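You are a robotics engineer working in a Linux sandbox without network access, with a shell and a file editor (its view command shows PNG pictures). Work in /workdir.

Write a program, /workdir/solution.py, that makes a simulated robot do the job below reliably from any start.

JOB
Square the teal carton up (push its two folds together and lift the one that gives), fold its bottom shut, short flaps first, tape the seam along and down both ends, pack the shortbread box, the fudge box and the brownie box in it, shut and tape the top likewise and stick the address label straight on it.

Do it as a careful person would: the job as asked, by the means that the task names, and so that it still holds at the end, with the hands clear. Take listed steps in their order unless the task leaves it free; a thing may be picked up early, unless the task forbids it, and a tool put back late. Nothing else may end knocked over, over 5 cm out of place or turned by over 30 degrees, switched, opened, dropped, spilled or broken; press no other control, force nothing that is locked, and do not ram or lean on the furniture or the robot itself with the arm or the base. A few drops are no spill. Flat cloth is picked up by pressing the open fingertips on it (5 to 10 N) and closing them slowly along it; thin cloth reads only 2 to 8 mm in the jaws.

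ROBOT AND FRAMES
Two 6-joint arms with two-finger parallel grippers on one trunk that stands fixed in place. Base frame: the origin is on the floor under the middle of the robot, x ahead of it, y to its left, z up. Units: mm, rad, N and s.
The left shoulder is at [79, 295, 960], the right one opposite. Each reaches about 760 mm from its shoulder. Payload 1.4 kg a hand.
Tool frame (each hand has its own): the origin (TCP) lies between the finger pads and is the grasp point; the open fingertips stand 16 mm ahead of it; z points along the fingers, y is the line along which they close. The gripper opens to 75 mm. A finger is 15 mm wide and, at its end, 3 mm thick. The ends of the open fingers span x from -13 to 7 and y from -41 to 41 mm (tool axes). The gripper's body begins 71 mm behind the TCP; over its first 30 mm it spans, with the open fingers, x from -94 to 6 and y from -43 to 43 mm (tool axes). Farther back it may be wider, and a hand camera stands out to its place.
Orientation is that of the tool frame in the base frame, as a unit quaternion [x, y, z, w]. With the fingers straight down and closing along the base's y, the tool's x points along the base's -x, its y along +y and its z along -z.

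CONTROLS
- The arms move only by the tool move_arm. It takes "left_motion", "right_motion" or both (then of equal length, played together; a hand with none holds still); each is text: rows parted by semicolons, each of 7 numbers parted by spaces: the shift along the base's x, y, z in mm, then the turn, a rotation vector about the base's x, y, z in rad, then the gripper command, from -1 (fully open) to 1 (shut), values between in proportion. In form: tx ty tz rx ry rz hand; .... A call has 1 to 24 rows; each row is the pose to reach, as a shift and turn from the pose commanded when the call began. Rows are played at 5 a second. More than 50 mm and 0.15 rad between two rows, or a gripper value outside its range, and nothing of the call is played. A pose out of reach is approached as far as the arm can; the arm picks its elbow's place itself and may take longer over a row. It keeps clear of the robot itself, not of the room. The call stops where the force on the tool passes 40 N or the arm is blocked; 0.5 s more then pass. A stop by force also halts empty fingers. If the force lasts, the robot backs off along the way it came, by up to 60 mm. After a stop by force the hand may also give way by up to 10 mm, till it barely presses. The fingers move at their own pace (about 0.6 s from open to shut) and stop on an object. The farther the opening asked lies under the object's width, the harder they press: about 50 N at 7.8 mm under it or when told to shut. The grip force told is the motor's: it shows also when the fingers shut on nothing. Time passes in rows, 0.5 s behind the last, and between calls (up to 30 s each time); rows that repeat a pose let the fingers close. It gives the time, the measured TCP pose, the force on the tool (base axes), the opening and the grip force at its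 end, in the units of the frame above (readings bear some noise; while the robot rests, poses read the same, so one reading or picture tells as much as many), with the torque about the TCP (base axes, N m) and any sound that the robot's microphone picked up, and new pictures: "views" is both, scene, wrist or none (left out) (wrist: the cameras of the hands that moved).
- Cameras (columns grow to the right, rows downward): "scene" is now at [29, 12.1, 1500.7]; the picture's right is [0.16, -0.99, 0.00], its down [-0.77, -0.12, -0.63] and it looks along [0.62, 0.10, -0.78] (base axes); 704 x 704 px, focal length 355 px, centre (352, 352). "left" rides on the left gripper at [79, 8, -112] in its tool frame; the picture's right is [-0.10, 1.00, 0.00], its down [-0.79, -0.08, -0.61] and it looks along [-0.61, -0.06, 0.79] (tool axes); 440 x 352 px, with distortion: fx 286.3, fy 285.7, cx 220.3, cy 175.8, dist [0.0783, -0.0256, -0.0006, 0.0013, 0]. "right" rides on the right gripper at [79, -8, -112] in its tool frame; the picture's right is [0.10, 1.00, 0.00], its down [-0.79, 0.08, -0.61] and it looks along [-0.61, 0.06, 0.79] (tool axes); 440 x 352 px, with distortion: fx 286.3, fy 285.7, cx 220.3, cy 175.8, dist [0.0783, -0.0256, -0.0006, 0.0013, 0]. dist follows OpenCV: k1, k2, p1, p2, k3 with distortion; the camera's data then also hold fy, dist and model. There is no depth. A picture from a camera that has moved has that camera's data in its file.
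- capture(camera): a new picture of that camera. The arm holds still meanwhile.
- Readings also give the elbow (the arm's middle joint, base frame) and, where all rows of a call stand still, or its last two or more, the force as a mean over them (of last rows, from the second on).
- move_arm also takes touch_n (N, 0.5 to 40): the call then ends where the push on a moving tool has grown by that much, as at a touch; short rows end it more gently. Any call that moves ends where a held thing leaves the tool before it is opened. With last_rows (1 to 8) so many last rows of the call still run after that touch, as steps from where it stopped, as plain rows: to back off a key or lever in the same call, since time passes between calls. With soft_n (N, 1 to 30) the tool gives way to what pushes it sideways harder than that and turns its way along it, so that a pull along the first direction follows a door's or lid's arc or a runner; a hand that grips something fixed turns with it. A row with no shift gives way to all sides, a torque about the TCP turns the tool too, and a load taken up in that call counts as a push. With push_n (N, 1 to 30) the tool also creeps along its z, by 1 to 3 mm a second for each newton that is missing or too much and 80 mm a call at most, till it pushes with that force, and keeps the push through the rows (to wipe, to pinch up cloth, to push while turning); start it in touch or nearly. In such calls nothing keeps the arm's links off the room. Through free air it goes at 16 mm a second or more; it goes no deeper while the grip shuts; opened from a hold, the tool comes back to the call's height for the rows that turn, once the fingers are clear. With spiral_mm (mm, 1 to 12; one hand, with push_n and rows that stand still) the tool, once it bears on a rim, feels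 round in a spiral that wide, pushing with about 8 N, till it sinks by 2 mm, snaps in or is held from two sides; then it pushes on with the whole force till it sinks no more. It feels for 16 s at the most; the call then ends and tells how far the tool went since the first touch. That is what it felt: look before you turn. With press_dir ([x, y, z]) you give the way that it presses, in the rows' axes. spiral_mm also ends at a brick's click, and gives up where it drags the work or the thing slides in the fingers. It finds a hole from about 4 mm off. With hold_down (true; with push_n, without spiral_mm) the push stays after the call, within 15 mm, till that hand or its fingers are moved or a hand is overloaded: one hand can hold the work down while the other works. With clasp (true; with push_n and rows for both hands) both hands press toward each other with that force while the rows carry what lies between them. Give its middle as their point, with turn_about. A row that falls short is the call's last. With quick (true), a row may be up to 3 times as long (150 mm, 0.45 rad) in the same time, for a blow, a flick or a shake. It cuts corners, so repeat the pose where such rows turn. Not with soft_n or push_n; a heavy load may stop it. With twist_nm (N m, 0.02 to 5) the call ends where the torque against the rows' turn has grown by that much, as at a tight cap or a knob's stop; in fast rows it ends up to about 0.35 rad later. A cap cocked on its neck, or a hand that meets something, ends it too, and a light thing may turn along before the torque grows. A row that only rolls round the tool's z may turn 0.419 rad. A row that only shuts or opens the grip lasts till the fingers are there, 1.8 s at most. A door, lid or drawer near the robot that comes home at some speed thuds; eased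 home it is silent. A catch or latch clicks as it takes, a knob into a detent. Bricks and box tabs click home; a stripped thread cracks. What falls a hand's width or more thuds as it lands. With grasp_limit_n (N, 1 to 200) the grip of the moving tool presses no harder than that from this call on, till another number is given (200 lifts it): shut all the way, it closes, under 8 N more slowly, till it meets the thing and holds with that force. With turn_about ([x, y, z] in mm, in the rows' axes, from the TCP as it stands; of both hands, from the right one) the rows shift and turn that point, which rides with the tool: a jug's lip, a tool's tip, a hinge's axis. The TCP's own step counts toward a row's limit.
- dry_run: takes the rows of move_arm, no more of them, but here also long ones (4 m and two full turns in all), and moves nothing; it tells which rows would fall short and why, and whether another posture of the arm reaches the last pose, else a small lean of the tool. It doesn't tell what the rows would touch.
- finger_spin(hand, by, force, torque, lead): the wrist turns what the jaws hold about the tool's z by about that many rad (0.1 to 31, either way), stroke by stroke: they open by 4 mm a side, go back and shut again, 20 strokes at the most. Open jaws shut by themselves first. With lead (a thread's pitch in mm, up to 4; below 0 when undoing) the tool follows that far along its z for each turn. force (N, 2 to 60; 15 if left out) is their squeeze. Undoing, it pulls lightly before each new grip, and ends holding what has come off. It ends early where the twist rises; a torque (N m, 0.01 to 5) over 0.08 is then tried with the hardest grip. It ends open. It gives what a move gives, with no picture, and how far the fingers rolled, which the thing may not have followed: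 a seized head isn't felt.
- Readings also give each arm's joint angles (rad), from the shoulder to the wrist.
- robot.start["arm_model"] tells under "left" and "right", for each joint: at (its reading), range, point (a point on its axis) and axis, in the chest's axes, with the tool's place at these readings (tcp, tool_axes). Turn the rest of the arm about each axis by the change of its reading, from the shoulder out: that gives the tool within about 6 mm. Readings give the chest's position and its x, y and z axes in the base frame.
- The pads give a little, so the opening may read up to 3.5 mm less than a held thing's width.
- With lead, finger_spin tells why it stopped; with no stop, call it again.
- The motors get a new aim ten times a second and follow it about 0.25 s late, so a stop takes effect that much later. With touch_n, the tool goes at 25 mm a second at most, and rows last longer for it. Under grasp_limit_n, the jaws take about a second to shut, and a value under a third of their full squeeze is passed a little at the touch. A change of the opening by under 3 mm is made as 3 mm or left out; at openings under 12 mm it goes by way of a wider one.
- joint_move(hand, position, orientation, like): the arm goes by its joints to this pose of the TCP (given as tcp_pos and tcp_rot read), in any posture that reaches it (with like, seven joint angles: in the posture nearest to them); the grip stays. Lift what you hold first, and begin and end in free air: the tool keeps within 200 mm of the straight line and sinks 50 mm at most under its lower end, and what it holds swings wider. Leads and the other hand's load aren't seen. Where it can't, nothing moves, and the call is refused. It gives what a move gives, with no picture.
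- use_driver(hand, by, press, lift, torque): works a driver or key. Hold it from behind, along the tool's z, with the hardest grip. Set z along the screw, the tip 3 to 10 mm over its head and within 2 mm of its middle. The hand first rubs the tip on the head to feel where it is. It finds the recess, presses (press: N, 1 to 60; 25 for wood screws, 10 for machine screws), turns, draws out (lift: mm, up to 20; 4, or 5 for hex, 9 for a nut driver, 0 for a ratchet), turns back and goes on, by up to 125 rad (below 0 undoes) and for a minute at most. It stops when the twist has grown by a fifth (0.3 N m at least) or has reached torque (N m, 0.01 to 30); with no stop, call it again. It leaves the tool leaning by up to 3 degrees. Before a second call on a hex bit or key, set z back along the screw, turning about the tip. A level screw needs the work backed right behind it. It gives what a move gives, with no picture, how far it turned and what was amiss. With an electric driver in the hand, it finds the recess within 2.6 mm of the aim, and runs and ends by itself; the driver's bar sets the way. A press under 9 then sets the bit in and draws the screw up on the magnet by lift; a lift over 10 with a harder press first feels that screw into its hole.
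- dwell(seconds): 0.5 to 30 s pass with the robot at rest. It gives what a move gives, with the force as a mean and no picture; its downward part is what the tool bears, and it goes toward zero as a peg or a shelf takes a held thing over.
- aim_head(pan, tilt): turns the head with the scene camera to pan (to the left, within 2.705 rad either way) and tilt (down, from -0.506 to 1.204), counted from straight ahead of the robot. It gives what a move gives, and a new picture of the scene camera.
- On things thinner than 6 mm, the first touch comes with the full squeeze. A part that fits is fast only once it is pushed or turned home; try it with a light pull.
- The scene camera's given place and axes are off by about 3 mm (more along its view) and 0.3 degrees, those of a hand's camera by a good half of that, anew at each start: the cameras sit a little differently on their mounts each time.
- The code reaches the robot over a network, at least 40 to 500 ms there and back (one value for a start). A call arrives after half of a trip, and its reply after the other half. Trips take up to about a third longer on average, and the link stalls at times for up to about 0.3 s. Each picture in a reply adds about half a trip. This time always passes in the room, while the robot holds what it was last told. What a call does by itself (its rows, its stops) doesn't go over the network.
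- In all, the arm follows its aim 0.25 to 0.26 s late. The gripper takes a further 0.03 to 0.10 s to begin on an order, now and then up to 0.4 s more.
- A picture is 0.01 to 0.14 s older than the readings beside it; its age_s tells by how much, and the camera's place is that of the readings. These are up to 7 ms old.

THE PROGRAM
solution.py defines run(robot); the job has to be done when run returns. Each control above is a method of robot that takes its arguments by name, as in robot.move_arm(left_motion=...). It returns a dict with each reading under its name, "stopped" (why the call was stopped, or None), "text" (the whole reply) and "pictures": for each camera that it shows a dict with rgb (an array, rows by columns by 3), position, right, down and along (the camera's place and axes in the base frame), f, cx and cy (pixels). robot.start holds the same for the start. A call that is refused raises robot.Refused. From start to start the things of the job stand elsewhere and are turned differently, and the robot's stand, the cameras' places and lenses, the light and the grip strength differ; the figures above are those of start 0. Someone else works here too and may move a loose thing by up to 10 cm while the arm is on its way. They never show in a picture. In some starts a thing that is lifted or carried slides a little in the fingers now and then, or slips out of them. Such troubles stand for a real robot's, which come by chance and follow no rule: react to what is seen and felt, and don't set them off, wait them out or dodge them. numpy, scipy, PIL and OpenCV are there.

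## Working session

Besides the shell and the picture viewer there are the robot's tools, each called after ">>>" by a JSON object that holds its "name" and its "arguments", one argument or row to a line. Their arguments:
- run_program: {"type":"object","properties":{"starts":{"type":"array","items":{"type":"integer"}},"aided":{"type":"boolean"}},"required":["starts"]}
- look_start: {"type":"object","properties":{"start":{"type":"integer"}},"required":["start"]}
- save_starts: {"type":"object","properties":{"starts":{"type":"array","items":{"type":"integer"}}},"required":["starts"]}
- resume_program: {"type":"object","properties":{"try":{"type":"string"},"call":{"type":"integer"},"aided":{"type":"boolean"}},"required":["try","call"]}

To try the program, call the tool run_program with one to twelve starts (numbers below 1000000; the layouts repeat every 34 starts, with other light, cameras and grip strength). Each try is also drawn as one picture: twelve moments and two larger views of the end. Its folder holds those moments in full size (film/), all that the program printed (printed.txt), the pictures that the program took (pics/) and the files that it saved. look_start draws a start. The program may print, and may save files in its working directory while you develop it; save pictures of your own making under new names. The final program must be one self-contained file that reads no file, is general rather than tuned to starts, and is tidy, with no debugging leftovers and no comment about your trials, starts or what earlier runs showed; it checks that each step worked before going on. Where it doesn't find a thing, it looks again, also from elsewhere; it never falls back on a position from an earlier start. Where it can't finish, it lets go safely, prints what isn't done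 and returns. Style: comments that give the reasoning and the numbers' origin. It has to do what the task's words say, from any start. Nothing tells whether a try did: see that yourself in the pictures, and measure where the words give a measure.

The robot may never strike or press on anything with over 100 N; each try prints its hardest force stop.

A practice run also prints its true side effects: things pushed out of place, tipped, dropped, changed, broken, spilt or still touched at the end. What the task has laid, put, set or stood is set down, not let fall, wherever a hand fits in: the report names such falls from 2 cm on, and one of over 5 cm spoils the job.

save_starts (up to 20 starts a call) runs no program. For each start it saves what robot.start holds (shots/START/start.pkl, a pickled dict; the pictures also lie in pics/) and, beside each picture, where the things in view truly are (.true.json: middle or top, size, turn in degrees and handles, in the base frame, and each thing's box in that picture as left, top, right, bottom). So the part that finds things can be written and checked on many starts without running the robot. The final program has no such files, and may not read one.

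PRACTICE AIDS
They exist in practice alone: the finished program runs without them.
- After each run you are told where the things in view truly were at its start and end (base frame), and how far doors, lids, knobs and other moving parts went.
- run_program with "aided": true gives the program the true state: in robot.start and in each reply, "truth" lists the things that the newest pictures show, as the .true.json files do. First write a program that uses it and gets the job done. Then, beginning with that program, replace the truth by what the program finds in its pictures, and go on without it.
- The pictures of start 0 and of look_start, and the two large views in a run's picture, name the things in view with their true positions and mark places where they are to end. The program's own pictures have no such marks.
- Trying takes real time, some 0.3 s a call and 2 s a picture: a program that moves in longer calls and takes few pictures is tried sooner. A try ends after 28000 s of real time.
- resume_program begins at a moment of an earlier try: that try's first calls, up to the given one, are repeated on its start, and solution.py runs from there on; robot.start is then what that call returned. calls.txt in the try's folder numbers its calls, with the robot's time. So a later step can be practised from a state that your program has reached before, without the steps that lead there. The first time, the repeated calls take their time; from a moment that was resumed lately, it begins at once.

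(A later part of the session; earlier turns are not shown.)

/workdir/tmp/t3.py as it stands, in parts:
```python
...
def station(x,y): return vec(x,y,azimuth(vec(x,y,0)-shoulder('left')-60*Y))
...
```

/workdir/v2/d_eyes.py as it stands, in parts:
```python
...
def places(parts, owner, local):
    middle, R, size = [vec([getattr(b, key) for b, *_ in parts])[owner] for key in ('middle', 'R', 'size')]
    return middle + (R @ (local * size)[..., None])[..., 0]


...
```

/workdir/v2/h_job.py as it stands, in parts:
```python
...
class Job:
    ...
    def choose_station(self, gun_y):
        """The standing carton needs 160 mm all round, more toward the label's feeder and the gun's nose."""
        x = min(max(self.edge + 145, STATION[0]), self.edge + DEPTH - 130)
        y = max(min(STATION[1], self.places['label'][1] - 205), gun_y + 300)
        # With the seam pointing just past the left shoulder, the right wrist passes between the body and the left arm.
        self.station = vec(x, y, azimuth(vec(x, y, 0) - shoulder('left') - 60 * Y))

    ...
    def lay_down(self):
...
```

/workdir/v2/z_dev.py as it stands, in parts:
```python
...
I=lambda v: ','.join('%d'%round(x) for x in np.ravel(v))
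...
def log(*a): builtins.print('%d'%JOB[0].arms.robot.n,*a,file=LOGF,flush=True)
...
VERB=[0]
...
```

```bash
cd /workdir; cat v2/d_eyes.py
```

```text
# ------------------------------------------------------------------ vision
# A thing is a list of parts: (block, colour of its two z faces, colour of its other faces).
# It is found by laying that model over the picture and drawing its outline onto the colour edges.

# Hue and its spread (degrees) and the saturation that counts in full, measured after white balance.
COLOURS = {'teal': (180, 28, 0.3), 'yellow': (47, 18, 0.3), 'pink': (335, 30, 0.14), 'blue': (211, 28, 0.2),
           'red': (2, 20, 0.3), 'tan': (29, 20, 0.25)}


def project(lens, eye, R, points):
    fx, fy, cx, cy, (k1, k2, p1, p2, k3) = lens
    local = (points - eye) @ R
    u, v = np.moveaxis(local[..., :2] / np.maximum(local[..., 2:], 1), -1, 0)
    r2 = np.minimum(u * u + v * v, 1.5)
    gain = 1 + r2 * (k1 + r2 * (k2 + r2 * k3))
    return np.stack([fx * (u * gain + 2 * p1 * u * v + p2 * (r2 + 2 * u * u)) + cx,
                     fy * (v * gain + 2 * p2 * u * v + p1 * (r2 + 2 * v * v)) + cy], -1)


def first_hit(eye, rays, parts):
    """The colour that each ray meets first ('' for none), how many ray lengths away, and on which part."""
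    R = vec([b.R for b, *_ in parts])
    start = vec([(eye - b.middle) @ b.R for b, *_ in parts])[:, None]
    half = vec([b.size / 2 for b, *_ in parts])[:, None]
    along = rays @ R + 1e-12
    enter, leave = (-np.sign(along) * half - start) / along, (np.sign(along) * half - start) / along
    depth = np.where((enter.max(2) < leave.min(2)) & (enter.max(2) > 0), enter.max(2), np.inf)
    nearest, each = depth.argmin(0), np.arange(len(rays))
    colours = np.array([part[1:] for part in parts], 'U8')[nearest, 1 * (enter[nearest, each].argmax(1) != 2)]
    return np.where(np.isfinite(depth.min(0)), colours, ''), depth.min(0), nearest


class View:
    """A picture with its camera's corrected place; hidden marks the pixels that the arms cover."""

    def __init__(self, picture, eye, R):
        self.eye, self.R = eye, R
        # The given centre counts from the picture's corner, the array from its first pixel's middle.
        self.lens = (picture['f'], picture.get('fy', picture['f']), picture['cx'] - 0.5, picture['cy'] - 0.5, picture.get('dist', [0] * 5))
        rgb = cv2.GaussianBlur(np.float32(picture['rgb']), (0, 0), 0.6)
        # The table, the fingers and the walls are grey: they give the white balance.
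        sample = rgb[::4, ::4].reshape(-1, 3)
        grey = sample[(np.ptp(sample, axis=1) < 0.25 * sample.max(1)) & (sample.min(1) > 60) & (sample.max(1) < 245)]
        cast = np.median(grey / grey.mean(1, keepdims=True), 0) if len(grey) > 100 else np.ones(3)
        # Highlights are squeezed toward pure white whatever the cast, so they are spread out again first.
        self.rgb = np.float32(np.stack([np.interp(rgb[..., i], (0, 190, 235, 255), (0, 190 / k, 245 / k ** 0.6, 300)) for i, k in enumerate(cast)], -1))
        self.hidden = np.zeros(rgb.shape[:2], np.uint8)
        self.maps = {}

    def pixels(self, points):
        return project(self.lens, self.eye, self.R, points)

    def hide_balls(self, centres, radii):
        depth = (centres - self.eye) @ self.R[:, 2]
        for centre, radius, d in zip(centres, radii, depth):
            if d > radius + 20:
                size = self.lens[0] * (radius + 8) * norm(centre - self.eye) / d ** 2
                cv2.circle(self.hidden, tuple(np.int32(self.pixels(centre)).tolist()), int(size), 1, -1)

    def hide_hull(self, points):
        hull = cv2.convexHull(np.int32(self.pixels(points)))
        cv2.fillConvexPoly(self.hidden, hull, 1)
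        cv2.polylines(self.hidden, [hull], True, 1, 9)

    def map(self, colour):
        """For each pixel, how much it looks like the colour (0 to 1) and how much light of that colour it has."""
        if colour not in self.maps:
            r, g, b = cv2.split(self.rgb)
            across, up, bright = r - (g + b) / 2, 0.866 * (g - b), (r + g + b) / 3
            strength = np.hypot(across, up) / (bright + 15)
            if colour == 'white':
                like = np.clip(1.5 - strength / 0.16, 0, 1) * np.clip(bright / 255, 0, 1) ** 2
                light = np.minimum(np.minimum(r, g), b) ** 3 / 255 ** 2  # the feeder under the label is nearly as bright
            else:
                hue, spread, full = COLOURS[colour]
                off = wrap(np.degrees(np.arctan2(up, across)) - hue, 360) / spread
                like = np.clip(1.5 - 1.5 * off ** 2, 0, 1) * np.clip(1.4 * strength / full - 0.4, 0, 1)
                light = across * np.cos(rad(hue)) + up * np.sin(rad(hue))
            self.maps[colour] = np.float32(like), np.float32(np.maximum(light, 0))
        return self.maps[colour]

    @staticmethod
    def read(image, pixels, outside=0):
        """Values at a table of pixels."""
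        return cv2.remap(image, np.float32(pixels), None, cv2.INTER_LINEAR, borderValue=outside)

    def seen(self, pixels):
        return self.read(self.hidden, pixels, 1) == 0

    def outline(self, parts, spacing):
        """Points on the parts' edges, about so many pixels apart, that border on one of the colours.

        Gives for each its part, its place in that part, the way out of the colour (3D, one pixel long) and the colour.
        """
        owner, local, along = [], [], []
        for i, (block, *_) in enumerate(parts):
            scale = self.lens[0] / norm(block.middle - self.eye)
            for k in range(3):
                count = int(round(block.size[k] * scale / spacing))
                shares = (np.arange(count) + 0.5) / max(count, 1) - 0.5
                points = [np.roll([s, a, b], k) for s in shares for a in (-0.5, 0.5) for b in (-0.5, 0.5)]
                owner, local, along = owner + [i] * len(points), local + points, along + [block.R[:, k]] * len(points)
        owner, local = np.array(owner, int), vec(local).reshape(-1, 3)
        rays = places(parts, owner, local) - self.eye
        out = unit(np.cross(vec(along).reshape(-1, 3), rays)) * norm(rays)[:, None] / self.lens[0]
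        (plus, d1, _), (minus, d2, _) = [first_hit(self.eye, rays + s * 0.05 * out, parts) for s in (1, -1)]
        on_top = abs(np.minimum(d1, d2) - 1) < 0.002
        found = []
        for sign, inner, outer in ((1, minus, plus), (-1, plus, minus)):
            # Narrow gaps don't show, and narrow strips of a part mostly lie in the shade.
            within, _, part = first_hit(self.eye, rays - sign * 5 * unit(out), parts)
            beyond = first_hit(self.eye, rays + sign * 2.5 * out, parts)[0]
            keep = on_top & (inner != '') & (inner != outer) & (within == inner) & (part == owner) & (beyond != inner)
            found.append((owner[keep], local[keep], sign * out[keep], inner[keep]))
        return [np.concatenate(column) for column in zip(*found)]

    def edges(self, parts, reach, spacing=6):
        """Where the outline's points are in the picture, looking so many pixels to both sides.

        Gives part, place, normal, the pixel found, and whether one was.
        """
        owner, local, out, colour = self.outline(parts, spacing)
        points = places(parts, owner, local)
        here = self.pixels(points)
        normal = unit(self.pixels(points + out) - here)
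        steps = np.arange(-reach - 3, reach + 3.1, 0.5)
        lines = here[:, None] + steps[:, None] * normal[:, None]
        keep = self.seen(lines)[:, len(steps) // 2 - 6:len(steps) // 2 + 7].all(1) if len(lines) else np.zeros(0, bool)
        owner, local, normal, here, lines, colour = [v[keep] for v in (owner, local, normal, here, lines, colour)]
        if not len(lines):
            return owner, local, normal, here, np.zeros(0, bool)
        like, light = np.zeros((2,) + lines.shape[:2])
        for name in set(colour):
            like[colour == name], light[colour == name] = [self.read(m, lines[colour == name]) for m in self.map(name)]

        def mean(values, side):
            return sum(values[:, 6 + side * k:len(steps) - 6 + side * k] for k in (1, 2, 3, 4)) / 4
        drop = mean(like, -1) * (mean(light, -1) - mean(light, 1)) / (mean(light, -1) + 15)
        drop = drop * self.seen(lines + 3 * normal[:, None])[:, 6:-6]
        best = np.argmax(drop * (1 - 0.3 * abs(steps[6:-6]) / reach), 1)
        # To a fraction of a pixel, the edge is the centre of the light's fall nearby.
        around = best[:, None] + np.arange(1, 11)
        fall = np.minimum(np.diff(np.take_along_axis(light, around, 1), axis=1), 0) ** 2 + 1e-6
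        shift = (fall * (steps[around[:, 1:]] - 0.25)).sum(1) / fall.sum(1)
        return owner, local, normal, here + shift[:, None] * normal, drop[np.arange(len(best)), best] > 0.15

    def likeness(self, parts, moves, grain=1.0):
        """How well the picture shows the parts' outline, for each of the moves (functions of points)."""
        owner, local, out, colour = self.outline(parts, 8 * grain)
        points, total, count = places(parts, owner, local), 0, 0
        for name in set(colour):
            like = cv2.GaussianBlur(self.map(name)[0], (0, 0), 1.2 * grain)
            inner, outer = [self.pixels(moves((points + s * grain * out)[colour == name])) for s in (-1.5, 3.5)]
            seen = self.seen(inner) & self.seen(outer)
            total = total + (seen * (self.read(like, inner) - self.read(like, outer))).sum(1)
            count = count + seen.sum(1)
        return total / np.maximum(count, 0.6 * len(points) + 1)

    def coverage(self, parts):
        """The share of the parts' outline that is in the picture and not behind an arm."""
        owner, local, *_ = self.outline(parts, 6)
        return self.seen(self.pixels(places(parts, owner, local))[None]).mean() if len(owner) else 0.0

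    def amount(self, colour, points):
        """How much the visible ones of these points look like the colour."""
        pixels = self.pixels(vec(points).reshape(1, -1, 3))
        seen = self.seen(pixels)
        return (self.read(self.map(colour)[0], pixels) * seen).sum() / max(seen.sum(), 1)


def places(parts, owner, local):
    middle, R, size = [vec([getattr(b, key) for b, *_ in parts])[owner] for key in ('middle', 'R', 'size')]
    return middle + (R @ (local * size)[..., None])[..., 0]


def refine(views, stage, first, doubt, reaches, grain=0.5, start=None):
    """The numbers that lay the model best over the pictures, and for each the share of its outline that is there.

    stage(x) gives the parts, and may place the views' cameras; doubt tells how well the first guess is known.
    """
    first, doubt = vec(first), vec(doubt)
    x = vec(first if start is None else start)
    for reach in reaches:
        parts = stage(x)
        edges = [view.edges(parts, reach) for view in views]

        def misses(x):
            parts = stage(x)
            return np.concatenate([((view.pixels(places(parts, owner, local)) - pixel) * normal).sum(1)
                                   for view, (owner, local, normal, pixel, _) in zip(views, edges)])
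        miss, found = misses(x), np.concatenate([e[4] for e in edges])
        slope = np.column_stack([(misses(x + 0.001 * d) - miss) * 1000 for d in np.diag(doubt)])
        step = np.zeros(len(x))
        for scale in np.geomspace(reach, max(grain, reach / 4), 6):
            weight = found / (1 + ((miss + slope @ step) / scale) ** 2) / (3 * grain) ** 2  # neighbours err alike
            step = -np.linalg.solve(slope.T * weight @ slope + np.eye(len(x)), slope.T * weight @ miss + (x - first) / doubt)
        x = x + step * doubt
    good = np.split(found & (abs(misses(x)) < 2.4 * grain), np.cumsum([len(e[4]) for e in edges])[:-1])
    return x, vec([g.sum() / max(len(g), 12) for g in good])


def search(view, model, around, span, turn, grain):
    """The likeliest x, y and yaw for model(x, y, yaw), within span (mm) and turn (rad) of a guess: one for each range of yaws."""
    middle = vec(*around[:2], TABLE)
    pace = 2.5 * grain * norm(middle - view.eye) / view.lens[0]
    size = max(norm(b.corners()[:, :2] - around[:2]).max() for b, *_ in model(*around))
    line = np.linspace(-span, span, 2 * int(span / pace) + 1)
    shifts = vec([[x, y, 0] for x in line for y in line])
    yaws = around[2] + np.linspace(-turn, turn, 2 * int(turn * size / pace) + 1)
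    found = []
    for group in np.array_split(yaws, min(len(yaws), 1 + int(6 * turn))):  # the outline hardly changes within a third of a radian
        parts = model(*around[:2], group.mean())
        for yaws in np.array_split(group, 1 + len(group) * len(shifts) // 20000):
            turns = spin(2, group.mean() - yaws)
            like = view.likeness(parts, lambda p: (((p - middle) @ turns)[:, None] + middle + shifts[:, None]).reshape(-1, *p.shape), grain)
            like = like - np.tile(0.02 * (norm(shifts) / span) ** 2, len(yaws))  # where the picture leaves it open, the guess holds
            i, j = divmod(np.argmax(like), len(shifts))
            found.append((np.max(like), *(around[:2] + shifts[j, :2]), yaws[i]))
    return vec(sorted(found, reverse=True))[:, 1:]


def spots(view, colour, height, size, edge):
    """Where on the table, at that height, a colour stands out most within a square of the size."""
    x, y = np.meshgrid(np.arange(edge - 20, edge + DEPTH + 20, 4.0), np.arange(-720, 560, 4.0), indexing='ij')
    pixels = view.pixels(np.stack([x, y, np.full_like(x, TABLE + height)], -1))
    like = view.read(view.map(colour)[0], pixels) * view.seen(pixels)
    amount = cv2.blur(like, (size // 4,) * 2, borderType=cv2.BORDER_CONSTANT)
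    amount = cv2.GaussianBlur(amount - cv2.blur(like, (size // 2,) * 2, borderType=cv2.BORDER_REPLICATE), (0, 0), size / 24)
    found = []
    while len(found) < 4 and amount.max() > 0.015:
        i = np.unravel_index(amount.argmax(), x.shape)
        found.append((x[i], y[i]))
        amount[np.hypot(x - x[i], y - y[i]) < 0.8 * size] = 0
    return found


def fit(view, model, around, span, turn):
    """x, y and yaw of a thing that lies near a guess, and the share of its visible outline that fits the picture."""
    grain = max(1, 1.5 * view.lens[0] / norm(vec(*around[:2], TABLE) - view.eye))  # no finer than 1.5 mm

    def stage(v):  # a flat view also shows by how much its camera's height is off
        return [(block.placed(v[3] * Z, np.eye(3)), *colours) for block, *colours in model(*v[:3])]
    found = [refine([view], stage, np.r_[first, 0], (10, 10, 0.2, 1.5), np.int32(grain * vec(5, 3, 2.4)), 0.6 * grain)
             for first in search(view, model, vec(around), span, turn, grain)[:4]]
    x, shares = max(found, key=lambda fitted: fitted[1][0])
    return x[:3], shares[0]


def table_edge(view):
    """The x of the table's front edge, where the dark floor gives way to the light top."""
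    x, y = np.meshgrid(np.arange(170, 480, 2.0), np.arange(-450, 450, 6.0), indexing='ij')
    light = view.read(view.rgb.max(2), view.pixels(np.stack([x, y, np.full_like(x, TABLE)], -1)))
    profile = np.median(light, 1)
    return x[3 + np.argmax(profile[6:] / (profile[:-6] + 30)), 0]


def mount(hand):
    """A hand camera's place and axes in the tool's axes, from the fingertips, as the robot's data give them."""
    place = vec(79, 7.9 * SIDE[hand], -128.3)
    along = vec(0, 0, -25.6) - place
    return place, axes(along, x=cross(along, Z))


FINGER = vec([[x, y, -back] for back, x0 in ((0, -8), (22, -25), (70, -92)) for x in (x0, 7) for y in (0, 3 + 0.29 * back)])
LIMB_BALLS = vec([[0, 0, z, 62] for z in (0, 70, 140, 210)])  # the upper arm


class Eyes:
    """The three cameras. The scene camera's head is aimed once, so that its error stays the same."""

    def __init__(self, arms):
        self.arms = arms
        self.error = {camera: np.zeros(6) for camera in ('scene',) + HANDS}  # of each one's place and axes

    def place(self, view):
        (eye, R), error = view.given, self.error[view.camera]
        if view.camera != 'scene':
            tip, tool = forward(view.camera, view.joints + self.arms.zero[view.camera])
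            place, turn = mount(view.camera)
            eye, R = tip + tool @ place, tool @ turn
        view.eye, view.R = eye + R @ error[:3], R @ from_vector(error[3:])

    def look(self, camera='scene'):
        arms = self.arms
        picture = arms.note(arms.robot.capture(camera=camera))['pictures'][camera]
        view = View(picture, vec(picture['position']), axes(vec(picture['along']), x=vec(picture['right'])))
        view.camera, view.given = camera, (view.eye, view.R)
        view.joints = None if camera == 'scene' else arms.read_joints(camera)
        self.place(view)
        for hand in HANDS:
            q, width = arms.joints(hand), arms.opening(hand)
            (top, upper), _, _, (tip, R) = links(hand, q)
            for side in (-1, 1):
                if camera in (hand, 'scene') or (tip - view.eye) @ view.R[:, 2] > 110:
                    view.hide_hull(tip + ((FINGER + width / 2 * Y) * (1, side, 1)) @ R.T)
            if hand == camera:
                view.hidden[266:] = 1  # the gripper's body
            else:
                view.hide_balls(arm_balls(hand, q[None], vec([width]))[0], RADII)
                view.hide_balls(top + LIMB_BALLS[:, :3] @ upper.T, LIMB_BALLS[:, 3])
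        return view

    def calibrate(self, views, flat):
        """The joints' zero errors and the cameras', from pictures of the flat carton."""
        errors = *self.error.values(), *self.arms.zero.values()

        def stage(x):
            for error, value in zip(errors, x[3:].reshape(5, 6)):
                error[:] = value
            for view in views:
                self.place(view)
            return carton_parts(flat.but(x=x[0], y=x[1], yaw=x[2]))
        camera, joints = np.r_[2, 2, 3, rad([0.25] * 3)], rad([1, 1, 1, 2.5, 2.5, 3.5])
        doubt = np.r_[20, 20, 0.05, camera, 0.6 * camera, 0.6 * camera, joints, joints]
        first = np.r_[flat.x, flat.y, flat.yaw, np.zeros(30)]
        x, shares = refine(views, stage, first, doubt, (40, 30, 20, 12, 8, 6, 5), 1.5, first + np.r_[0, 0, 0, np.ravel(errors)])
        stage(x)
        return flat.but(x=x[0], y=x[1], yaw=x[2]), shares


def look_key(hand, at, turn, dip, distance, roll, width=0.0):
    """A hand's camera looks at a point: over the shut fingers, or between the open ones."""
    sight = heading(azimuth(at - shoulder(hand)) + turn, dip)
    R = axes(sight, x=-Z) @ spin(2, roll) @ spin(1, rad(37.7 if width else 21))
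    return Key(at - distance * sight - R @ mount(hand)[0], R, width)


def plan_look(at, distance, blocks, screens, avoid):
    """The hand and key for a steep view of a point, past the screens, and from elsewhere than the places to avoid."""
    def margins(hand, v):
        key = look_key(hand, at, *v)
        eye = key.p + key.R @ mount(hand)[0]
        free = min([b.distance(np.linspace(at, eye, 8)[1:]).min() for b in screens], default=99)
        anew = min([norm(unit(eye - at) - unit(other - at)) for other in avoid], default=1)
        return np.r_[rate({hand: [key]}, blocks, spare=0) - 10, 35 * v[1], 35 + (distance - v[2]) / 4, free - 25, 10 + 40 * anew]
    firsts = [(0, 0.8), (0, 1.2)] + [(-0.8, 0.9), (0.8, 0.9)] * bool(avoid)
    choices = [(hand, [*first, distance, 0], [-1.2, 0.6, distance - 20, -1.5], [1.2, 1.5, distance + 80, 1.5]) for hand in HANDS for first in firsts]
    hand, v, _ = best_of(margins, choices, 50, 2)
    return hand, look_key(hand, at, *v)


def calibration_keys(hand, flat, blocks, near):
    """Views of the flat carton, whole or of its corners, from postures that differ as much as may be."""
    rng = np.random.default_rng(0)
    points = [flat.middle + near * flat.R @ vec(*rng.choice((-1, 1), 2) * (150, 95), 0) for _ in range(300)]
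    ways = rng.uniform([-1.2, 0.65, 200 if near else 300, -1.9], [1.2, 1.45, 240 if near else 380, 1.9], (300, 4))
    keys = [look_key(hand, at, *way, 75) for at, way in zip(points, ways)]
    q, _, room = solve(hand, keys)
    good = [i for i in np.flatnonzero(room > 0.2) if rate({hand: [keys[i]]}, blocks, spare=0).min() > 20]
    chosen = [good[np.argmin(norm(q[good] - q[good].mean(0)))]]
    while len(chosen) < 4:
        chosen.append(good[np.argmax(cdist(q[good], q[chosen]).min(1))])
    return [keys[i] for i in chosen]


def carton_parts(c):
    return [(block, 'teal', '') for block in c.blocks()]


def disc(middle, radius, height):
    """A wheel about z, as six spokes."""
    return [Block(middle, spin(2, a), (1.97 * radius, 0.53 * radius, height)) for a in np.arange(6) * np.pi / 6]


GUN_PARTS = ([(HANDLE, 'red', 'red')] + [(b, 'red', 'red') for b in disc((-113, 58, 2), 36, 50)]
             + [(b, 'tan', '') for b in disc((-113, 58, 0), 55, 48)])


def gun_parts(roller, G):
    return [(block.placed(roller, G), *colours) for block, *colours in GUN_PARTS]


# What is looked for on the table: its model, its colour with the height and width at which that lies, and how it may be turned.
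LOOKS = {'carton': (lambda *v: carton_parts(flat_at(*v)), 'teal', 8, 260, -np.pi / 2, rad(50)),
         'tape gun': (lambda *v: gun_parts(*gun_at(*v)), 'red', 50, 120, 0.5, np.pi / 2),
         'label': (lambda *v: [(label_at(*v), 'white', '')], 'white', 75, 64, 0, rad(45)),
         'tray': (lambda *v: [(tray_at(*v), 'tan', 'tan')], 'tan', 16, 200, 0, rad(10))}
for box, paint in zip(BOXES, ('yellow', 'pink', 'blue')):
    LOOKS[box] = (lambda *v, box=box, paint=paint: [(box_at(box, *v), paint, paint)], paint, 25, 80, 0, np.pi / 2)


def handle_parts(*place):
    """From close by only the gun's handle is to be trusted: the roll's face may mirror the light."""
    return gun_parts(*gun_at(*place))[:1]


def find(view, name, edge):
    """Places on the table where a thing may lie, the likeliest first, each with the share of its whole outline that fits."""
    model, colour, height, size, yaw, turn = LOOKS[name]
    found = [fit(view, model, (*spot, yaw), 0.2 * size + 15, turn) for spot in spots(view, colour, height, size, edge)]
    found = [(place, share * view.coverage(model(*place))) for place, share in found]
    return sorted([f for f in found if f[1] > 0.2], key=lambda f: -f[1])


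def fit_carton(view, c, span, turn):
    """The carton near where it is thought to be, with the angles of the flaps that stand up.

    Until its short flaps are folded, it may spring back out of square.
    """
    flaps = [name for name, angle in c.flaps.items() if c.turns % 2 and name[0] == upper_end(c) and angle < rad(65)]
    flaps += [(BOTTOM, 'back')] * bool(c.turns == 0 and c.flaps[BOTTOM, 'back'])
    loose = (BOTTOM, 'left') in flaps or (c.turns == 0 and c.shear > rad(15))

    def state(x, y, yaw, shear=c.shear, *angles):
        return c.but(yaw=yaw, shear=shear, flaps={**c.flaps, **dict(zip(flaps, angles))}).moved_to(vec(x, y))
    place = search(view, lambda *v: carton_parts(state(*v)), vec(*c.middle[:2], c.yaw), span, turn, 1.5)[0]
    x, shares = refine([view], lambda v: carton_parts(state(*v)), np.r_[place, c.shear, [c.flaps[name] for name in flaps]],
                       np.r_[10, 10, 0.1, 0.1 if loose else 1e-4, [0.12] * len(flaps)], (7, 5, 3, 2), 0.6)
    return state(*x), shares[0]


def likeliest(view, states, span, turn):
    """Of several states of the carton, the one that fits best; in a near tie, the first."""
    fits = [fit_carton(view, c, span, turn) for c in states]
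    return max(fits, key=lambda fitted: fitted[1] + 0.03 * (fitted is fits[0]))
```

```bash
cd /workdir; cat v2/c_things.py; cat v2/z_dev.py; sed -n 268,306p v2/h_job.py
```

```text
# ------------------------------------------------------------------ things

LONG, SHORT, CARD, FLAP = 210.0, 150.0, 3.5, 76.0  # the carton's inside, its card and its flaps
RIM = {'long': 50.5, 'short': 47.0}  # the flaps' creases, from the middle of the walls
WALLS = ('front', 'left', 'back', 'right')
BOTTOM, TOP = -1, 1
BOXES = {'shortbread box': (120, 50, 38), 'fudge box': (90, 48, 32), 'brownie box': (75, 52, 36)}
GUN_WEIGHT, GUN_CENTRE = 4.6, vec(-135, 45, 0)


class Carton:
    """The carton as twelve panels.

    Its own axes are x along the front wall, y toward its top and z toward the back wall; the origin
    is the middle of the front wall's inner face. shear is the angle between front and left wall (near
    zero when flat), flaps[end, wall] how far a flap is folded in. It rests on the table after so many
    quarter turns about x: lying, bottom up, lying on its back wall, upright.
    """

    def __init__(self, x, y, yaw, turns=0, shear=rad(2), flaps=None):
        self.x, self.y, self.yaw, self.turns, self.shear = x, y, yaw, turns, shear
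        self.flaps = dict(flaps or {(end, wall): 0.0 for end in (BOTTOM, TOP) for wall in WALLS})

    def but(self, **changes):
        return Carton(**{**vars(self), **changes})

    @property
    def R(self):
        return spin(2, self.yaw) @ spin(0, -self.turns * np.pi / 2)

    @property
    def origin(self):
        height = (CARD, RIM['long'] + FLAP, CARD + SHORT * np.sin(self.shear), RIM['long'] + CARD / 2)[self.turns]
        return vec(self.x, self.y, TABLE + height)

    @property
    def rise(self):
        """From the front wall to the back wall, in the carton's own axes."""
        return SHORT * vec(np.cos(self.shear), 0, np.sin(self.shear))

    @property
    def middle(self):
        return self.at(*self.rise / 2)

    def at(self, *local):
        return self.origin + self.R @ vec(local)

    def moved_to(self, middle):
        x, y = vec(self.x, self.y) + middle[:2] - self.middle[:2]
        return self.but(x=x, y=y)

    def own_panels(self):
        up = self.rise / SHORT
        side = cross(up, Y)
        walls = {'front': (ZERO, -Z), 'back': (self.rise, Z),
                 'left': (self.rise / 2 - LONG / 2 * X, side), 'right': (self.rise / 2 + LONG / 2 * X, -side)}
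        panels = {}
        for wall, (inner, out) in walls.items():
            width, rim = (LONG, RIM['long']) if wall in ('front', 'back') else (SHORT, RIM['short'])
            middle = inner + out * CARD / 2
            panels[wall] = Block(middle, axes(out, y=Y), (width + CARD, 2 * rim, CARD))
            for end in (BOTTOM, TOP):
                c, s = np.cos(self.flaps[end, wall]), np.sin(self.flaps[end, wall])
                along = end * c * Y - s * out
                R = axes(c * out + end * s * Y, y=along)
                panels[end, wall] = Block(middle + end * rim * Y + along * FLAP / 2, R, (width - 6, FLAP, CARD))
        return panels

    def panels(self):
        origin, R = self.origin, self.R
        return {name: b.placed(origin, R) for name, b in self.own_panels().items()}

    def blocks(self):
        return list(self.panels().values())

    def body(self):
        """The walls and what they enclose, as one block."""
        return Block(self.middle, self.R, (LONG + 2 * CARD, 2 * RIM['long'] + CARD, SHORT + 2 * CARD))


def upper_end(c):
    return BOTTOM if c.turns == 1 else TOP


def flat_at(x, y, yaw):
    return Carton(0, 0, yaw).moved_to(vec(x, y))


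def box_at(name, x, y, yaw):
    return Block((x, y, TABLE + BOXES[name][2] / 2), spin(2, yaw), BOXES[name])


# The gun's own axes: x from handle to nose, y toward the side with the roll, z off the table
# when it lies there; the origin is the middle of its roller.
HANDLE = Block((-235, 29, 0), np.eye(3), (120, 22, 32))
GUN = [HANDLE, Block((-113, 58, 0), np.eye(3), (104, 104, 58)), Block((-30, 16, 0), np.eye(3), (84, 56, 58))]


def gun_at(x, y, yaw):
    """The roller and axes of the gun lying with its centre of gravity at x, y."""
    return vec(x, y, TABLE + 29) - spin(2, yaw) @ GUN_CENTRE, spin(2, yaw)


def label_at(x, y, yaw):
    """The label on its feeder, whose edge it overhangs by 20 mm toward -x."""
    return Block((x, y, TABLE + 75), spin(2, yaw), (90, 56, 0.3))


def tray_at(x, y, yaw, height=16):
    """The wooden tray of another job, to the left."""
    return Block((x, y, TABLE + height / 2), spin(2, yaw), (260, 190, height))


def solid(name, place):
    """The blocks that a thing at its place takes up."""
    if name in BOXES:
        return [box_at(name, *place)]
    if name == 'tape gun':
        return [block.placed(*gun_at(*place)) for block in GUN]
    if name == 'label':
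        label = label_at(*place)
        return [Block(label.at(38, 0, -37.5), label.R, (118, 120, 75)), label]
    return [tray_at(*place, 105)]  # with the biscuits that stand on it


DEPTH = 400.0  # of the free part of the table; behind it the leaflets lean back


def leaflets(edge):
    return Block((edge + DEPTH + 60, 0, TABLE + 130), spin(1, rad(23)), (10, 2000, 290))

import pickle,traceback,builtins
np.set_printoptions(precision=2,suppress=True,linewidth=170)
I=lambda v: ','.join('%d'%round(x) for x in np.ravel(v))
MARK=None; UPTO=99
LOGF=open('log.txt','a'); JOB=[None]; LOOKED=[]; TRUTH={}
def log(*a): builtins.print('%d'%JOB[0].arms.robot.n,*a,file=LOGF,flush=True)
class Count:
    def __init__(s,r,n=0): s.r=r; s.n=n; s.start=r.start; s.Refused=r.Refused
    def __getattr__(s,k):
        def f(**kw):
            s.n+=1; r=getattr(s.r,k)(**kw); h=[l for l in r['text'].splitlines() if l.startswith('heard')]
            if h and 'rip' not in h[0] or r.get('stopped'): log('   !',r.get('stopped'),*h)
            if r.get('truth') is not None and k=='capture': TRUTH.clear(); TRUTH.update({t['name']:t for t in r['truth']})
            return r
        return f
CLS={'Key':Key,'Block':Block,'Carton':Carton}
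def pack(o):
    if isinstance(o,dict): return {k:pack(v) for k,v in o.items()}
    if isinstance(o,list): return [pack(v) for v in o]
    if type(o).__name__ in CLS: return ('@',type(o).__name__,vars(o))
    return o
def unpack(o):
    if isinstance(o,dict): return {k:unpack(v) for k,v in o.items()}
    if isinstance(o,list): return [unpack(v) for v in o]
    if isinstance(o,tuple) and len(o)==3 and isinstance(o[0],str) and o[0]=='@': x=object.__new__(CLS[o[1]]); x.__dict__.update(o[2]); return x
    return o
def state(job):
    return pack({'arms':{k:v for k,v in vars(job.arms).items() if k not in('robot','reading')},'job':{k:v for k,v in vars(job).items() if k not in('arms','eyes')},'error':job.eyes.error,'reading':{k:v for k,v in job.arms.reading.items() if k.startswith(('left_','right_'))}})
OPP={'front':'back','back':'front','left':'right','right':'left'}
def true_carton(T,c0):
    out=[]
    for swap in (0,1):
        c=c0.but(); P={}; name=lambda w: OPP[w] if swap else w
        for n,t in T.items():
            w=n.split()
            if not n.startswith('teal carton') or 'centre' not in t: continue
            if n.endswith('flap'): k=(TOP if w[3]=='top' else BOTTOM),name(w[2]); c.flaps[k]=rad(t['now']); P[k]=t['centre']
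            elif n.endswith('wall'): c.shear=rad(180-t['now'] if w[2]=='back' else t['now']); P[name(w[2])]=t['centre']
            elif n=='teal carton': P[name('front')]=t['centre']
        def res(v):
            B=c.but(x=v[0],y=v[1],yaw=v[2]).panels()
            return np.r_[np.ravel([B[k].middle[:2]-p[:2] for k,p in P.items()]),0.01*(v[0]-c0.x),0.01*(v[1]-c0.y),3*(v[2]-c0.yaw)]
        r=least_squares(res,[c.x,c.y,c.yaw]); out.append((r.cost+50*abs(r.x[2]-c0.yaw),c.but(x=r.x[0],y=r.x[1],yaw=r.x[2])))
    return min(out,key=lambda o:o[0])[1]
def tell(c):
    e=upper_end(c); return '%s y%.0f t%d s%.0f f%s'%(I(c.middle[:2]),np.degrees(c.yaw),c.turns,np.degrees(c.shear),I(np.degrees([c.flaps[e if c.turns%2 else BOTTOM,w] for w in WALLS])))
def true_place(name):
    T=TRUTH
    if name in BOXES and name in T: return I([*T[name]['centre'],T[name]['yaw'],T[name].get('tilt',0)])
    if name=='label' and 'address label' in T: t=T['address label']; return I([*t['centre'],t['yaw']+90])
    if name=='tape gun' and 'red tape gun' in T: t=T['red tape gun']; return I([*(vec(t['centre'])+spin(2,rad(t['yaw']))@(GUN_CENTRE-vec(-141,46,0))),t['yaw']])
def wrapf(owner,name,after=None,before=None):
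    f=getattr(owner,name) if owner else globals()[name]
    def g(*a,**k):
        if before: before(*a,**k)
        r=f(*a,**k)
        if after: after(r,*a,**k)
        return r
    setattr(owner,name,g) if owner else globals().__setitem__(name,g)
def looked(v,eyes,cam='scene'):
    LOOKED.append(dict(n=eyes.arms.robot.n,cam=cam,truth=dict(TRUTH),state=pickle.dumps(state(JOB[0])),pic={k:(cv2.imencode('.png',np.asarray(x))[1] if k=='rgb' else x) for k,x in eyes.arms.reading['pictures'][cam].items()}))
    pickle.dump(LOOKED[-1],open('look_%04d.pkl'%LOOKED[-1]['n'],'wb')); LOOKED.clear()
wrapf(Eyes,'look',looked)
wrapf(Eyes,'calibrate',lambda r,e,*a: log('calib',tell(r[0]),'true',tell(true_carton(TRUTH,r[0])),I(100*r[1]),e.error['scene'][:3].round(1),*[np.degrees(e.arms.zero[h]).round(1) for h in HANDS]))
wrapf(None,'fit_carton',lambda r,v,c,span,turn: log('  carton',span,'%.2f'%r[1],tell(r[0]),'true',tell(true_carton(TRUTH,r[0]))))
wrapf(None,'fit',lambda r,v,m,around,span,turn: span in(20,30,40) and log('  fit',v.camera,span,I([*r[0][:2],np.degrees(r[0][2])]),'%.2f %.2f'%(r[1],v.coverage(m(*r[0])))))
placed=lambda name: name in JOB[0].places and I([*JOB[0].places[name][:2],np.degrees(JOB[0].places[name][2])])
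wrapf(Job,'locate',lambda r,j,name: log('locate',name,placed(name),'true',true_place(name)))
wrapf(Job,'look_again',lambda r,j,h,name,*a: log('again',h,name,placed(name),'true',true_place(name)))
wrapf(Job,'hold',before=lambda j,h,w,what: log('  hold',what,j.arms.opening(h)))
wrapf(Job,'see_label',lambda r,j: log('label',I([*r.middle[:2],np.degrees(azimuth(r.R[:,0]))]),'carton',tell(j.c),'true',true_place('label')))
wrapf(None,'taped',lambda r,v,c: log('taped',r,*[I([100*v.amount('teal',[lid(c)+tape_axes(c)@vec(x+dx,y,0) for dx in (-15,0,15) for y in ys]) for ys in ((-8,0,8),(-52,-44,44,52))]) for x in (-80,0,80)]))
wrapf(Job,'run_tape',lambda r,j: log('strip good',r))
wrapf(Roller,'go',lambda r,s,x,z,p,*a,**k: log('  roll %d,%d,%d'%(x,z,np.degrees(p)),I(s.place()),*[l[6:] for l in s.arms.reading['text'].splitlines() if l.startswith('heard')]))
for nm in 'slide_flat draw_nearer relay pry_flap swing lay_down stand_upright stand centre bend fold_short pivot_gun take_gun put_back shut_long run_tape pack_box take_label let_go'.split():
    if hasattr(Job,nm): wrapf(Job,nm,before=lambda j,*a,nm=nm: log(nm.upper(),*[x for x in a if isinstance(x,str)]))
for nm,pick in dict(plan_pry=lambda r:I(r[2]),plan_swing=lambda r:(I(np.degrees(r[0][:5])),I(r[2])),plan_pivot=lambda r:I(r[1]),plan_bend=lambda r:(r[0],I(r[2])),plan_short=lambda r:I(r[1]),plan_lay_down=lambda r:I(r[1]),plan_upright=lambda r:(r[0],I(r[2]),r[3]),plan_steady=lambda r:I(r[1]),plan_rake=lambda r:(r[0],r[1],I(r[2])),plan_pack=lambda r:(r[0],I(r[2])),plan_label=lambda r:(r[0],I(r[2])),plan_relay=lambda r:r and (int(r[0]),r[1],r[2],r[3].round(2).tolist(),I(r[4].middle))).items():
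    wrapf(None,nm,lambda r,*a,nm=nm,pick=pick,**k: log('  ',nm,pick(r)))
VERB=[0]
wrapf(Job,'run_tape',before=lambda j: log('  seam tip',I(j.arms.pose('left')[0]-j.arms.goal['left'].p),j.arms.opening('left'),j.arms.goal['left'].width))
def moved(r,arms,*a,**k):
    if VERB[0]:
        for h in HANDS:
            if h in k: g=arms.goal[h]; p,R=arms.pose(h); log('     ',h,'goal',I(g.p),'miss',I(p-g.p),I(np.degrees(to_vector(R@g.R.T))),'F',I(g.force),'w',arms.opening(h))
        if VERB[0]>1:
            arms.robot.capture(camera='scene'); log('        true',*['%s:%s/%d'%(n[12:16]+n.split()[-2][:1],I(t['centre']),t.get('now',t.get('yaw'))) for n,t in sorted(TRUTH.items()) if n in ('teal carton','teal carton back bottom flap','teal carton front bottom flap','teal carton front top flap','teal carton back top flap','carton leaflet')])
wrapf(Arms,'move',moved)
wrapf(Job,'see_tumbled',lambda r,j,*a: log('tumbled',tell(j.c)))
wrapf(Job,'draw_nearer',lambda *a:VERB.__setitem__(0,0),lambda *a:VERB.__setitem__(0,1))
wrapf(None,'short_state',lambda r,c,h,tip: log('     ',h[0],I([np.degrees(r[0]),r[1]]),I(JOB[0].arms.goal[h].force)))
def print(*a,**k):
    builtins.print(*a,**k)
    if JOB[0]: log('PRINT',*a)
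def run(robot):
    first=0
    if MARK is None: job=Job(Count(robot))
    else:
        n,first,st=pickle.loads(MARK); st=unpack(st); r=Count(robot,n); r.start={**st['reading'],**robot.start}
        job=Job(r); job.arms.__dict__.update(st['arms']); job.__dict__.update(st['job']); job.eyes.error=st['error']
    JOB[0]=job; done=[]
    try:
        if 'prelude' in globals(): prelude(job)
        for i,(name,step) in enumerate(job.steps()):
            if first<=i<UPTO:
                log('=====',i,name,job.arms.reading.get('clock')); step(); done.append('%d:%d'%(i+1,job.arms.robot.n))
                pickle.dump((job.arms.robot.n,i+1,state(job)),open('mark_%d.pkl'%(i+1),'wb'))
    except Exception as e:
        print('TROUBLE',repr(e),[(f.name,f.lineno) for f in traceback.extract_tb(e.__traceback__) if f.name not in('g','<lambda>','run','attempt')])
    print(*done)
    job.arms.robot.aim_head(pan=0,tilt=-0.5)
            return self.draw_nearer(name)
        _, hand, way, v, spot = plan
        self.grab(hand, name, lambda box: pick_key(box, way, *v))
        put = box_key(spot, way, *v[:2]).but(weight=1.0)
        travel(self.arms, blocks, {hand: box_held(spot, put)}, **{hand: put.but(45 * Z)})
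        self.arms.move(8, **{hand: [put, put.but(weight=0, force=-Z)]})
        self.hold(hand, BOXES[name][1], name)
        free = put.but(weight=0, width=75)
        self.carried.clear()
        self.arms.move(15, **{hand: [free] * 4 + [free.but(50 * Z)]})
        self.places[name] = vec(*spot.middle[:2], azimuth(spot.R[:, 0]))
        return self.look_again(hand, name, 35, 0.4)

    def meets(self, name, blocks):
        box = box_at(name, *self.places[name])
        outline = vec([box.at(x, y, 0) for x in np.linspace(-0.5, 0.5, 4) * box.size[0] for y in (-26, 26)]) * (1, 1, 0) + TABLE * Z
        return any(b.distance(outline).min() < 4 for b in blocks)

    def clear_away(self, name, blocks):
        for _ in range(5):
            self.attempt(lambda: self.meets(name, blocks) and self.relay(name, blocks), look=lambda: self.locate(name))

    def gun_room(self):
        """What the gun sweeps when it is turned."""
        return [b for place in np.linspace(self.places['tape gun'], self.gun_work, 4) for b in solid('tape gun', place)]

    def make_room(self):
        """The flat carton is laid where both hands get at it, and no box stays where it is going to move."""
        x, y, _ = self.station
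        gun = self.places['tape gun']
        flat = flat_at(min(x, 475, self.edge + DEPTH - 142), max(gun[1] + 290, y - 75, -235), -np.pi / 2)
        # The hands need room to the left of the flat carton and in front of it; behind the standing one they don't reach.
        zones = (flat.middle, (270, 425, 200)), (flat.middle - 150 * X, (130, 220, 200)), ((x + 150, y, TABLE), (300, 320, 200))
        keep_clear = disc((x, y, TABLE), 165, 200) + self.gun_room() + [Block(middle, np.eye(3), size) for middle, size in zones]
        slides = 0
        for _ in range(12):
            # Pressed by two fingertips, the carton follows only roughly; after two tries, less will do.
            laid = norm(self.c.middle - flat.middle) < 16 + 7 * slides and abs(self.c.yaw - flat.yaw) < rad(7 + 3 * slides)
            swept = [] if laid else [Block(c.middle, c.R, (362, 255, 200)) for c in self.flat_stages(flat)[1:]]
```

```bash
cd /workdir; cat tmp/lg.sh tmp/mk.sh tmp/mkl.sh; W=150 tmp/lg.sh 094_start35 330 420 XXX; ls runs/094_start35; sed -n 336,350p runs/094_start35/calls.txt | cut -c1-220
```

```text
#!/bin/bash
# lg.sh run from to [grep -v pattern]
awk -v a=$2 -v b=$3 '$1>=a && $1<=b' /workdir/runs/$1*/log.txt | grep -v "${4:-^[0-9]*   fit}" | cut -c1-${W:-140}
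#!/bin/bash
# mk.sh [upto] [markfile] [extra]
cd /workdir; cat v2/[a-h]_*.py v2/z_dev.py $3 > solution.py
echo "UPTO=${1:-99}" >> solution.py
if [ -n "$2" ]; then python3 -c "print('MARK=%r'%open('$2','rb').read())" >> solution.py; fi
python3 -m py_compile solution.py
#!/bin/bash
# mkl.sh RUN n first upto [extra.py]: build a program that resumes at the look of call n
cd /workdir
python3 - <<PY
import pickle,glob
d=pickle.load(open(glob.glob('runs/$1*/look_%04d.pkl'%$2)[0],'rb'))
pickle.dump(($2,$3,pickle.loads(d['state'])),open('tmp/mark.pkl','wb'))
PY
tmp/mk.sh $4 tmp/mark.pkl $5
330 strip good True
330 PUT_BACK right
336   carton 30 0.72 471,-113 y-50 t1 s90 f90,90,90,90 true 471,-113 y-50 t1 s90 f90,90,90,90
336 taped True 0,100 0,100 0,100
336 ===== 5 turn the carton over 943.4
336 LAY_DOWN
336    plan_lay_down 45,40,129,27,85,32,51,101,18,86,136,37
339   carton 12 0.72 469,-114 y-49 t1 s90 f90,90,90,90 true 474,-110 y-50 t1 s90 f90,90,90,90
347   carton 90 0.06 424,-143 y-82 t1 s90 f90,90,90,90 true 321,-162 y-75 t1 s90 f90,90,90,90
347   carton 90 0.19 372,-167 y-98 t2 s90 f90,90,90,90 true 334,-147 y-63 t2 s90 f90,90,90,90
350   carton 12 0.09 370,-161 y-98 t2 s90 f90,90,90,90 true 334,-147 y-63 t2 s90 f90,90,90,90
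350   carton 12 0.13 423,-138 y-79 t1 s90 f90,90,90,90 true 313,-158 y-74 t1 s90 f90,90,90,90
353   carton 30 0.23 352,-139 y-84 t2 s90 f90,90,90,90 true 334,-148 y-63 t2 s90 f90,90,90,90
353   carton 140 0.68 329,-148 y-64 t2 s90 f90,90,90,90 true 334,-148 y-63 t2 s90 f90,90,90,90
353 tumbled 329,-148 y-64 t2 s90 f90,90,90,90
353 STAND_UPRIGHT
353    plan_upright ('right', '-23,-34,107,11,125,8,22,177,119,24', array([26.31, -0.54,  0.21]))
354 PRINT trying again: right hand out of reach, approached as far as the arm can: row 24 (row 24: the arm would meet the robot's body; short by 13.0 
354 LET_GO
355 PRINT TROUBLE Short("right hand out of reach, approached as far as the arm can: row 1 (row 1: the arm would meet the robot's body; short by 9.0 mm
355 PRINT 1:74 2:143 3:210 4:275 5:336
calls.txt
film
film.png
log.txt
look_0003.pkl
look_0005.pkl
look_0008.pkl
look_0010.pkl
look_0013.pkl
look_0016.pkl
look_0018.pkl
look_0021.pkl
look_0023.pkl
look_0025.pkl
look_0026.pkl
look_0029.pkl
look_0032.pkl
look_0034.pkl
look_0036.pkl
look_0038.pkl
look_0040.pkl
look_0042.pkl
look_0044.pkl
look_0046.pkl
look_0050.pkl
look_0053.pkl
look_0056.pkl
look_0059.pkl
look_0063.pkl
look_0065.pkl
look_0068.pkl
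look_0071.pkl
look_0073.pkl
look_0074.pkl
look_0076.pkl
look_0083.pkl
look_0086.pkl
look_0088.pkl
look_0093.pkl
look_0095.pkl
look_0099.pkl
look_0101.pkl
look_0105.pkl
look_0109.pkl
look_0119.pkl
look_0121.pkl
look_0123.pkl
look_0132.pkl
look_0134.pkl
look_0136.pkl
look_0138.pkl
look_0143.pkl
look_0146.pkl
look_0161.pkl
look_0164.pkl
look_0167.pkl
look_0170.pkl
look_0191.pkl
look_0194.pkl
look_0210.pkl
look_0212.pkl
look_0222.pkl
look_0224.pkl
look_0234.pkl
look_0237.pkl
look_0250.pkl
look_0252.pkl
look_0262.pkl
look_0265.pkl
look_0275.pkl
look_0277.pkl
look_0285.pkl
look_0292.pkl
look_0296.pkl
look_0336.pkl
look_0339.pkl
look_0347.pkl
look_0350.pkl
look_0353.pkl
mark_1.pkl
mark_2.pkl
mark_3.pkl
mark_4.pkl
mark_5.pkl
pics
printed.txt
solution.py
336 943.6 s capture
337 951.4 s move_arm
338 953.0 s move_arm
339 953.2 s capture
340 955.8 s move_arm
341 961.2 s move_arm
342 963.4 s dwell
343 968.0 s move_arm
344 970.2 s move_arm
345 975.9 s move_arm
346 980.9 s move_arm
347 981.2 s capture
348 987.5 s move_arm
349 991.3 s move_arm
350 991.5 s capture
```

```bash
cd /workdir; cat > tmp/x1.py <<'E'
def prelude(job):
    VERB[0]=2
    job.choose_station(job.places['tape gun'][1]); log('station',I(job.station[:2]))
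    job.lay_down()
E
tmp/mk.sh 5 runs/094_start35/mark_5.pkl tmp/x1.py
```

```text
(no output)
```

>>> {"name": "resume_program", "arguments": {
  "try": "094_start35",
  "call": 336,
  "aided": true
}}

```text
start 35: the program ran to its end; ended at 975 s after 14 calls; force stops 0; side effects: none; picture: runs/095_start35/film.png
truly, at the start (base frame, mm): teal carton middle [386.0, -149.0, 742.0], turned -85.0 degrees; shortbread box middle [458.0, 19.0, 759.0], turned 18.0 degrees; teal carton inside top [341.0, -153.0, 818.0], turned -85.0 degrees; fudge box middle [426.0, 113.0, 756.0], turned -13.0 degrees; brownie box middle [663.0, -52.0, 758.0], turned 94.0 degrees; address label middle [589.0, 118.0, 815.0], turned -94.0 degrees; teal carton back bottom flap middle [310.0, -306.0, 751.0], turned to 0.0 degrees (shut 90.0, open 0.0); teal carton front bottom flap middle [297.0, -156.0, 742.0], turned to 0.0 degrees (shut 90.0, open 0.0); teal carton back wall middle [398.0, -298.0, 751.0], turned to 178.0 degrees (shut 90.0, open 0.0); teal carton left bottom flap middle [299.0, -126.0, 748.0], turned to 0.0 degrees (shut 90.0, open 0.0); teal carton left wall middle [383.0, -119.0, 748.0], turned to 2.0 degrees (shut 90.0, open 0.0); teal carton back top flap middle [487.0, -291.0, 751.0], turned to 0.0 degrees (shut 90.0, open 0.0); teal carton front top flap middle [474.0, -141.0, 742.0], turned to 0.0 degrees (shut 90.0, open 0.0); teal carton left top flap middle [468.0, -112.0, 748.0], turned to 0.0 degrees (shut 90.0, open 0.0); peppermint stick middle [401.0, 308.0, 772.0], turned 0.0 degrees; swirl lollipop middle [448.0, 308.0, 779.0], turned -90.0 degrees
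truly, at the end (base frame, mm): teal carton middle [351.0, -124.0, 792.0], turned 87.0 degrees; shortbread box middle [325.0, 135.0, 759.0], turned 101.0 degrees; teal carton inside top [428.0, -128.0, 748.0], turned 87.0 degrees; fudge box middle [425.0, 112.0, 756.0], turned -13.0 degrees; brownie box middle [511.0, 138.0, 758.0], turned 26.0 degrees; address label middle [589.0, 118.0, 815.0], turned -94.0 degrees; teal carton back top flap middle [504.0, -131.0, 881.0], turned to 1.2 degrees (shut 90.0, open 0.0); teal carton left top flap middle [423.0, -234.0, 877.0], turned to 0.2 degrees (shut 90.0, open 0.0); teal carton back wall middle [505.0, -131.0, 792.0], turned to 90.1 degrees (shut 90.0, open 0.0); teal carton left wall middle [423.0, -234.0, 792.0], turned to 89.9 degrees (shut 90.0, open 0.0); teal carton left bottom flap middle [425.0, -196.0, 746.0], turned to 90.0 degrees (shut 90.0, open 0.0); teal carton front top flap middle [352.0, -124.0, 881.0], turned to 0.5 degrees (shut 90.0, open 0.0); teal carton front bottom flap middle [389.0, -126.0, 742.0], turned to 90.3 degrees (shut 90.0, open 0.0); label feeder middle [627.0, 116.0, 777.0], turned -94.0 degrees; swirl lollipop middle [448.0, 308.0, 779.0], turned -90.0 degrees; peppermint stick middle [401.0, 308.0, 772.0], turned 0.0 degrees
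truly, parts that move: teal carton back bottom flap turns from 90 (shut) to 0 (open) degrees: 0 at the start, -60.3 to 90.3 on the way, 90.2 at the end; teal carton front bottom flap turns from 90 (shut) to 0 (open) degrees: 0 at the start, -3.8 to 90.3 on the way, 90.3 at the end; teal carton back wall turns from 90 (shut) to 0 (open) degrees: 178 at the start, 45 to 178 on the way, 90.1 at the end; teal carton left bottom flap turns from 90 (shut) to 0 (open) degrees: 0 at the start, 0 to 140.4 on the way, 90 at the end; teal carton left wall turns from 90 (shut) to 0 (open) degrees: 2 at the start, 2 to 135 on the way, 89.9 at the end; teal carton back top flap turns from 90 (shut) to 0 (open) degrees: 0 at the start, -1.9 to 2.3 on the way, 1.2 at the end; teal carton front top flap turns from 90 (shut) to 0 (open) degrees: 0 at the start, -0.1 to 2.5 on the way, 0.5 at the end; teal carton left top flap turns from 90 (shut) to 0 (open) degrees: 0 at the start, -0.2 to 0.5 on the way, 0.2 at the end
```

```bash
cd /workdir; W=210 tmp/lg.sh 095_start35 330 420 XXX
```

```text
336 station 470,-130
336 LAY_DOWN
336    plan_lay_down 45,40,129,27,85,32,51,101,18,86,136,37
338       left goal 344,-48,870 miss 1,1,-2 0,0,0 F 0,0,0 w 0.7
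338       right goal 513,-248,864 miss -1,0,3 0,0,0 F 0,0,0 w 0.0
339         true t:533,-61,866/130 backb:445,-135,917/90 backt:416,-159,778/1 fronb:504,-86,917/90
340   carton 12 0.62 469,-115 y-49 t1 s90 f90,90,90,90 true 474,-110 y-50 t1 s90 f90,90,90,90
341       left goal 361,-67,870 miss 0,3,-6 1,1,0 F 5,-5,0 w 0.4
341       right goal 496,-229,864 miss 3,-3,-3 0,-1,0 F -5,5,0 w 0.0
342         true t:533,-60,866/130 backb:445,-135,917/90 backt:416,-159,778/1 fronb:504,-85,917/90
343       left goal 400,-17,935 miss 4,-18,29 -4,-3,-3 F 3,-6,0 w 0.7
343       right goal 486,-210,930 miss -17,24,2 3,3,4 F -3,6,0 w 0.0
344         true t:389,-137,742/126 backb:430,-107,857/90 backt:317,-188,895/1 fronb:430,-107,780/90 front:317,-188,742/0
346       left goal 428,-5,869 miss 1,-25,25 -4,-3,-4 F 3,-6,0 w 0.7
346       right goal 513,-198,863 miss -18,33,33 8,1,7 F -3,6,0 w 0.0
347         true t:390,-136,750/126 backb:446,-96,856/90 backt:339,-172,915/1 fronb:435,-103,779/90 front:319,-187,765/0
348       left goal 418,18,869 miss 3,0,-2 0,0,0 F 0,0,0 w 0.7
348       right goal 524,-220,863 miss -2,3,5 1,-1,1 F 0,0,0 w 0.0
349         true t:367,-150,782/105 backb:486,-117,808/90 backt:437,-130,943/1 fronb:425,-134,763/90
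349 PRINT
```

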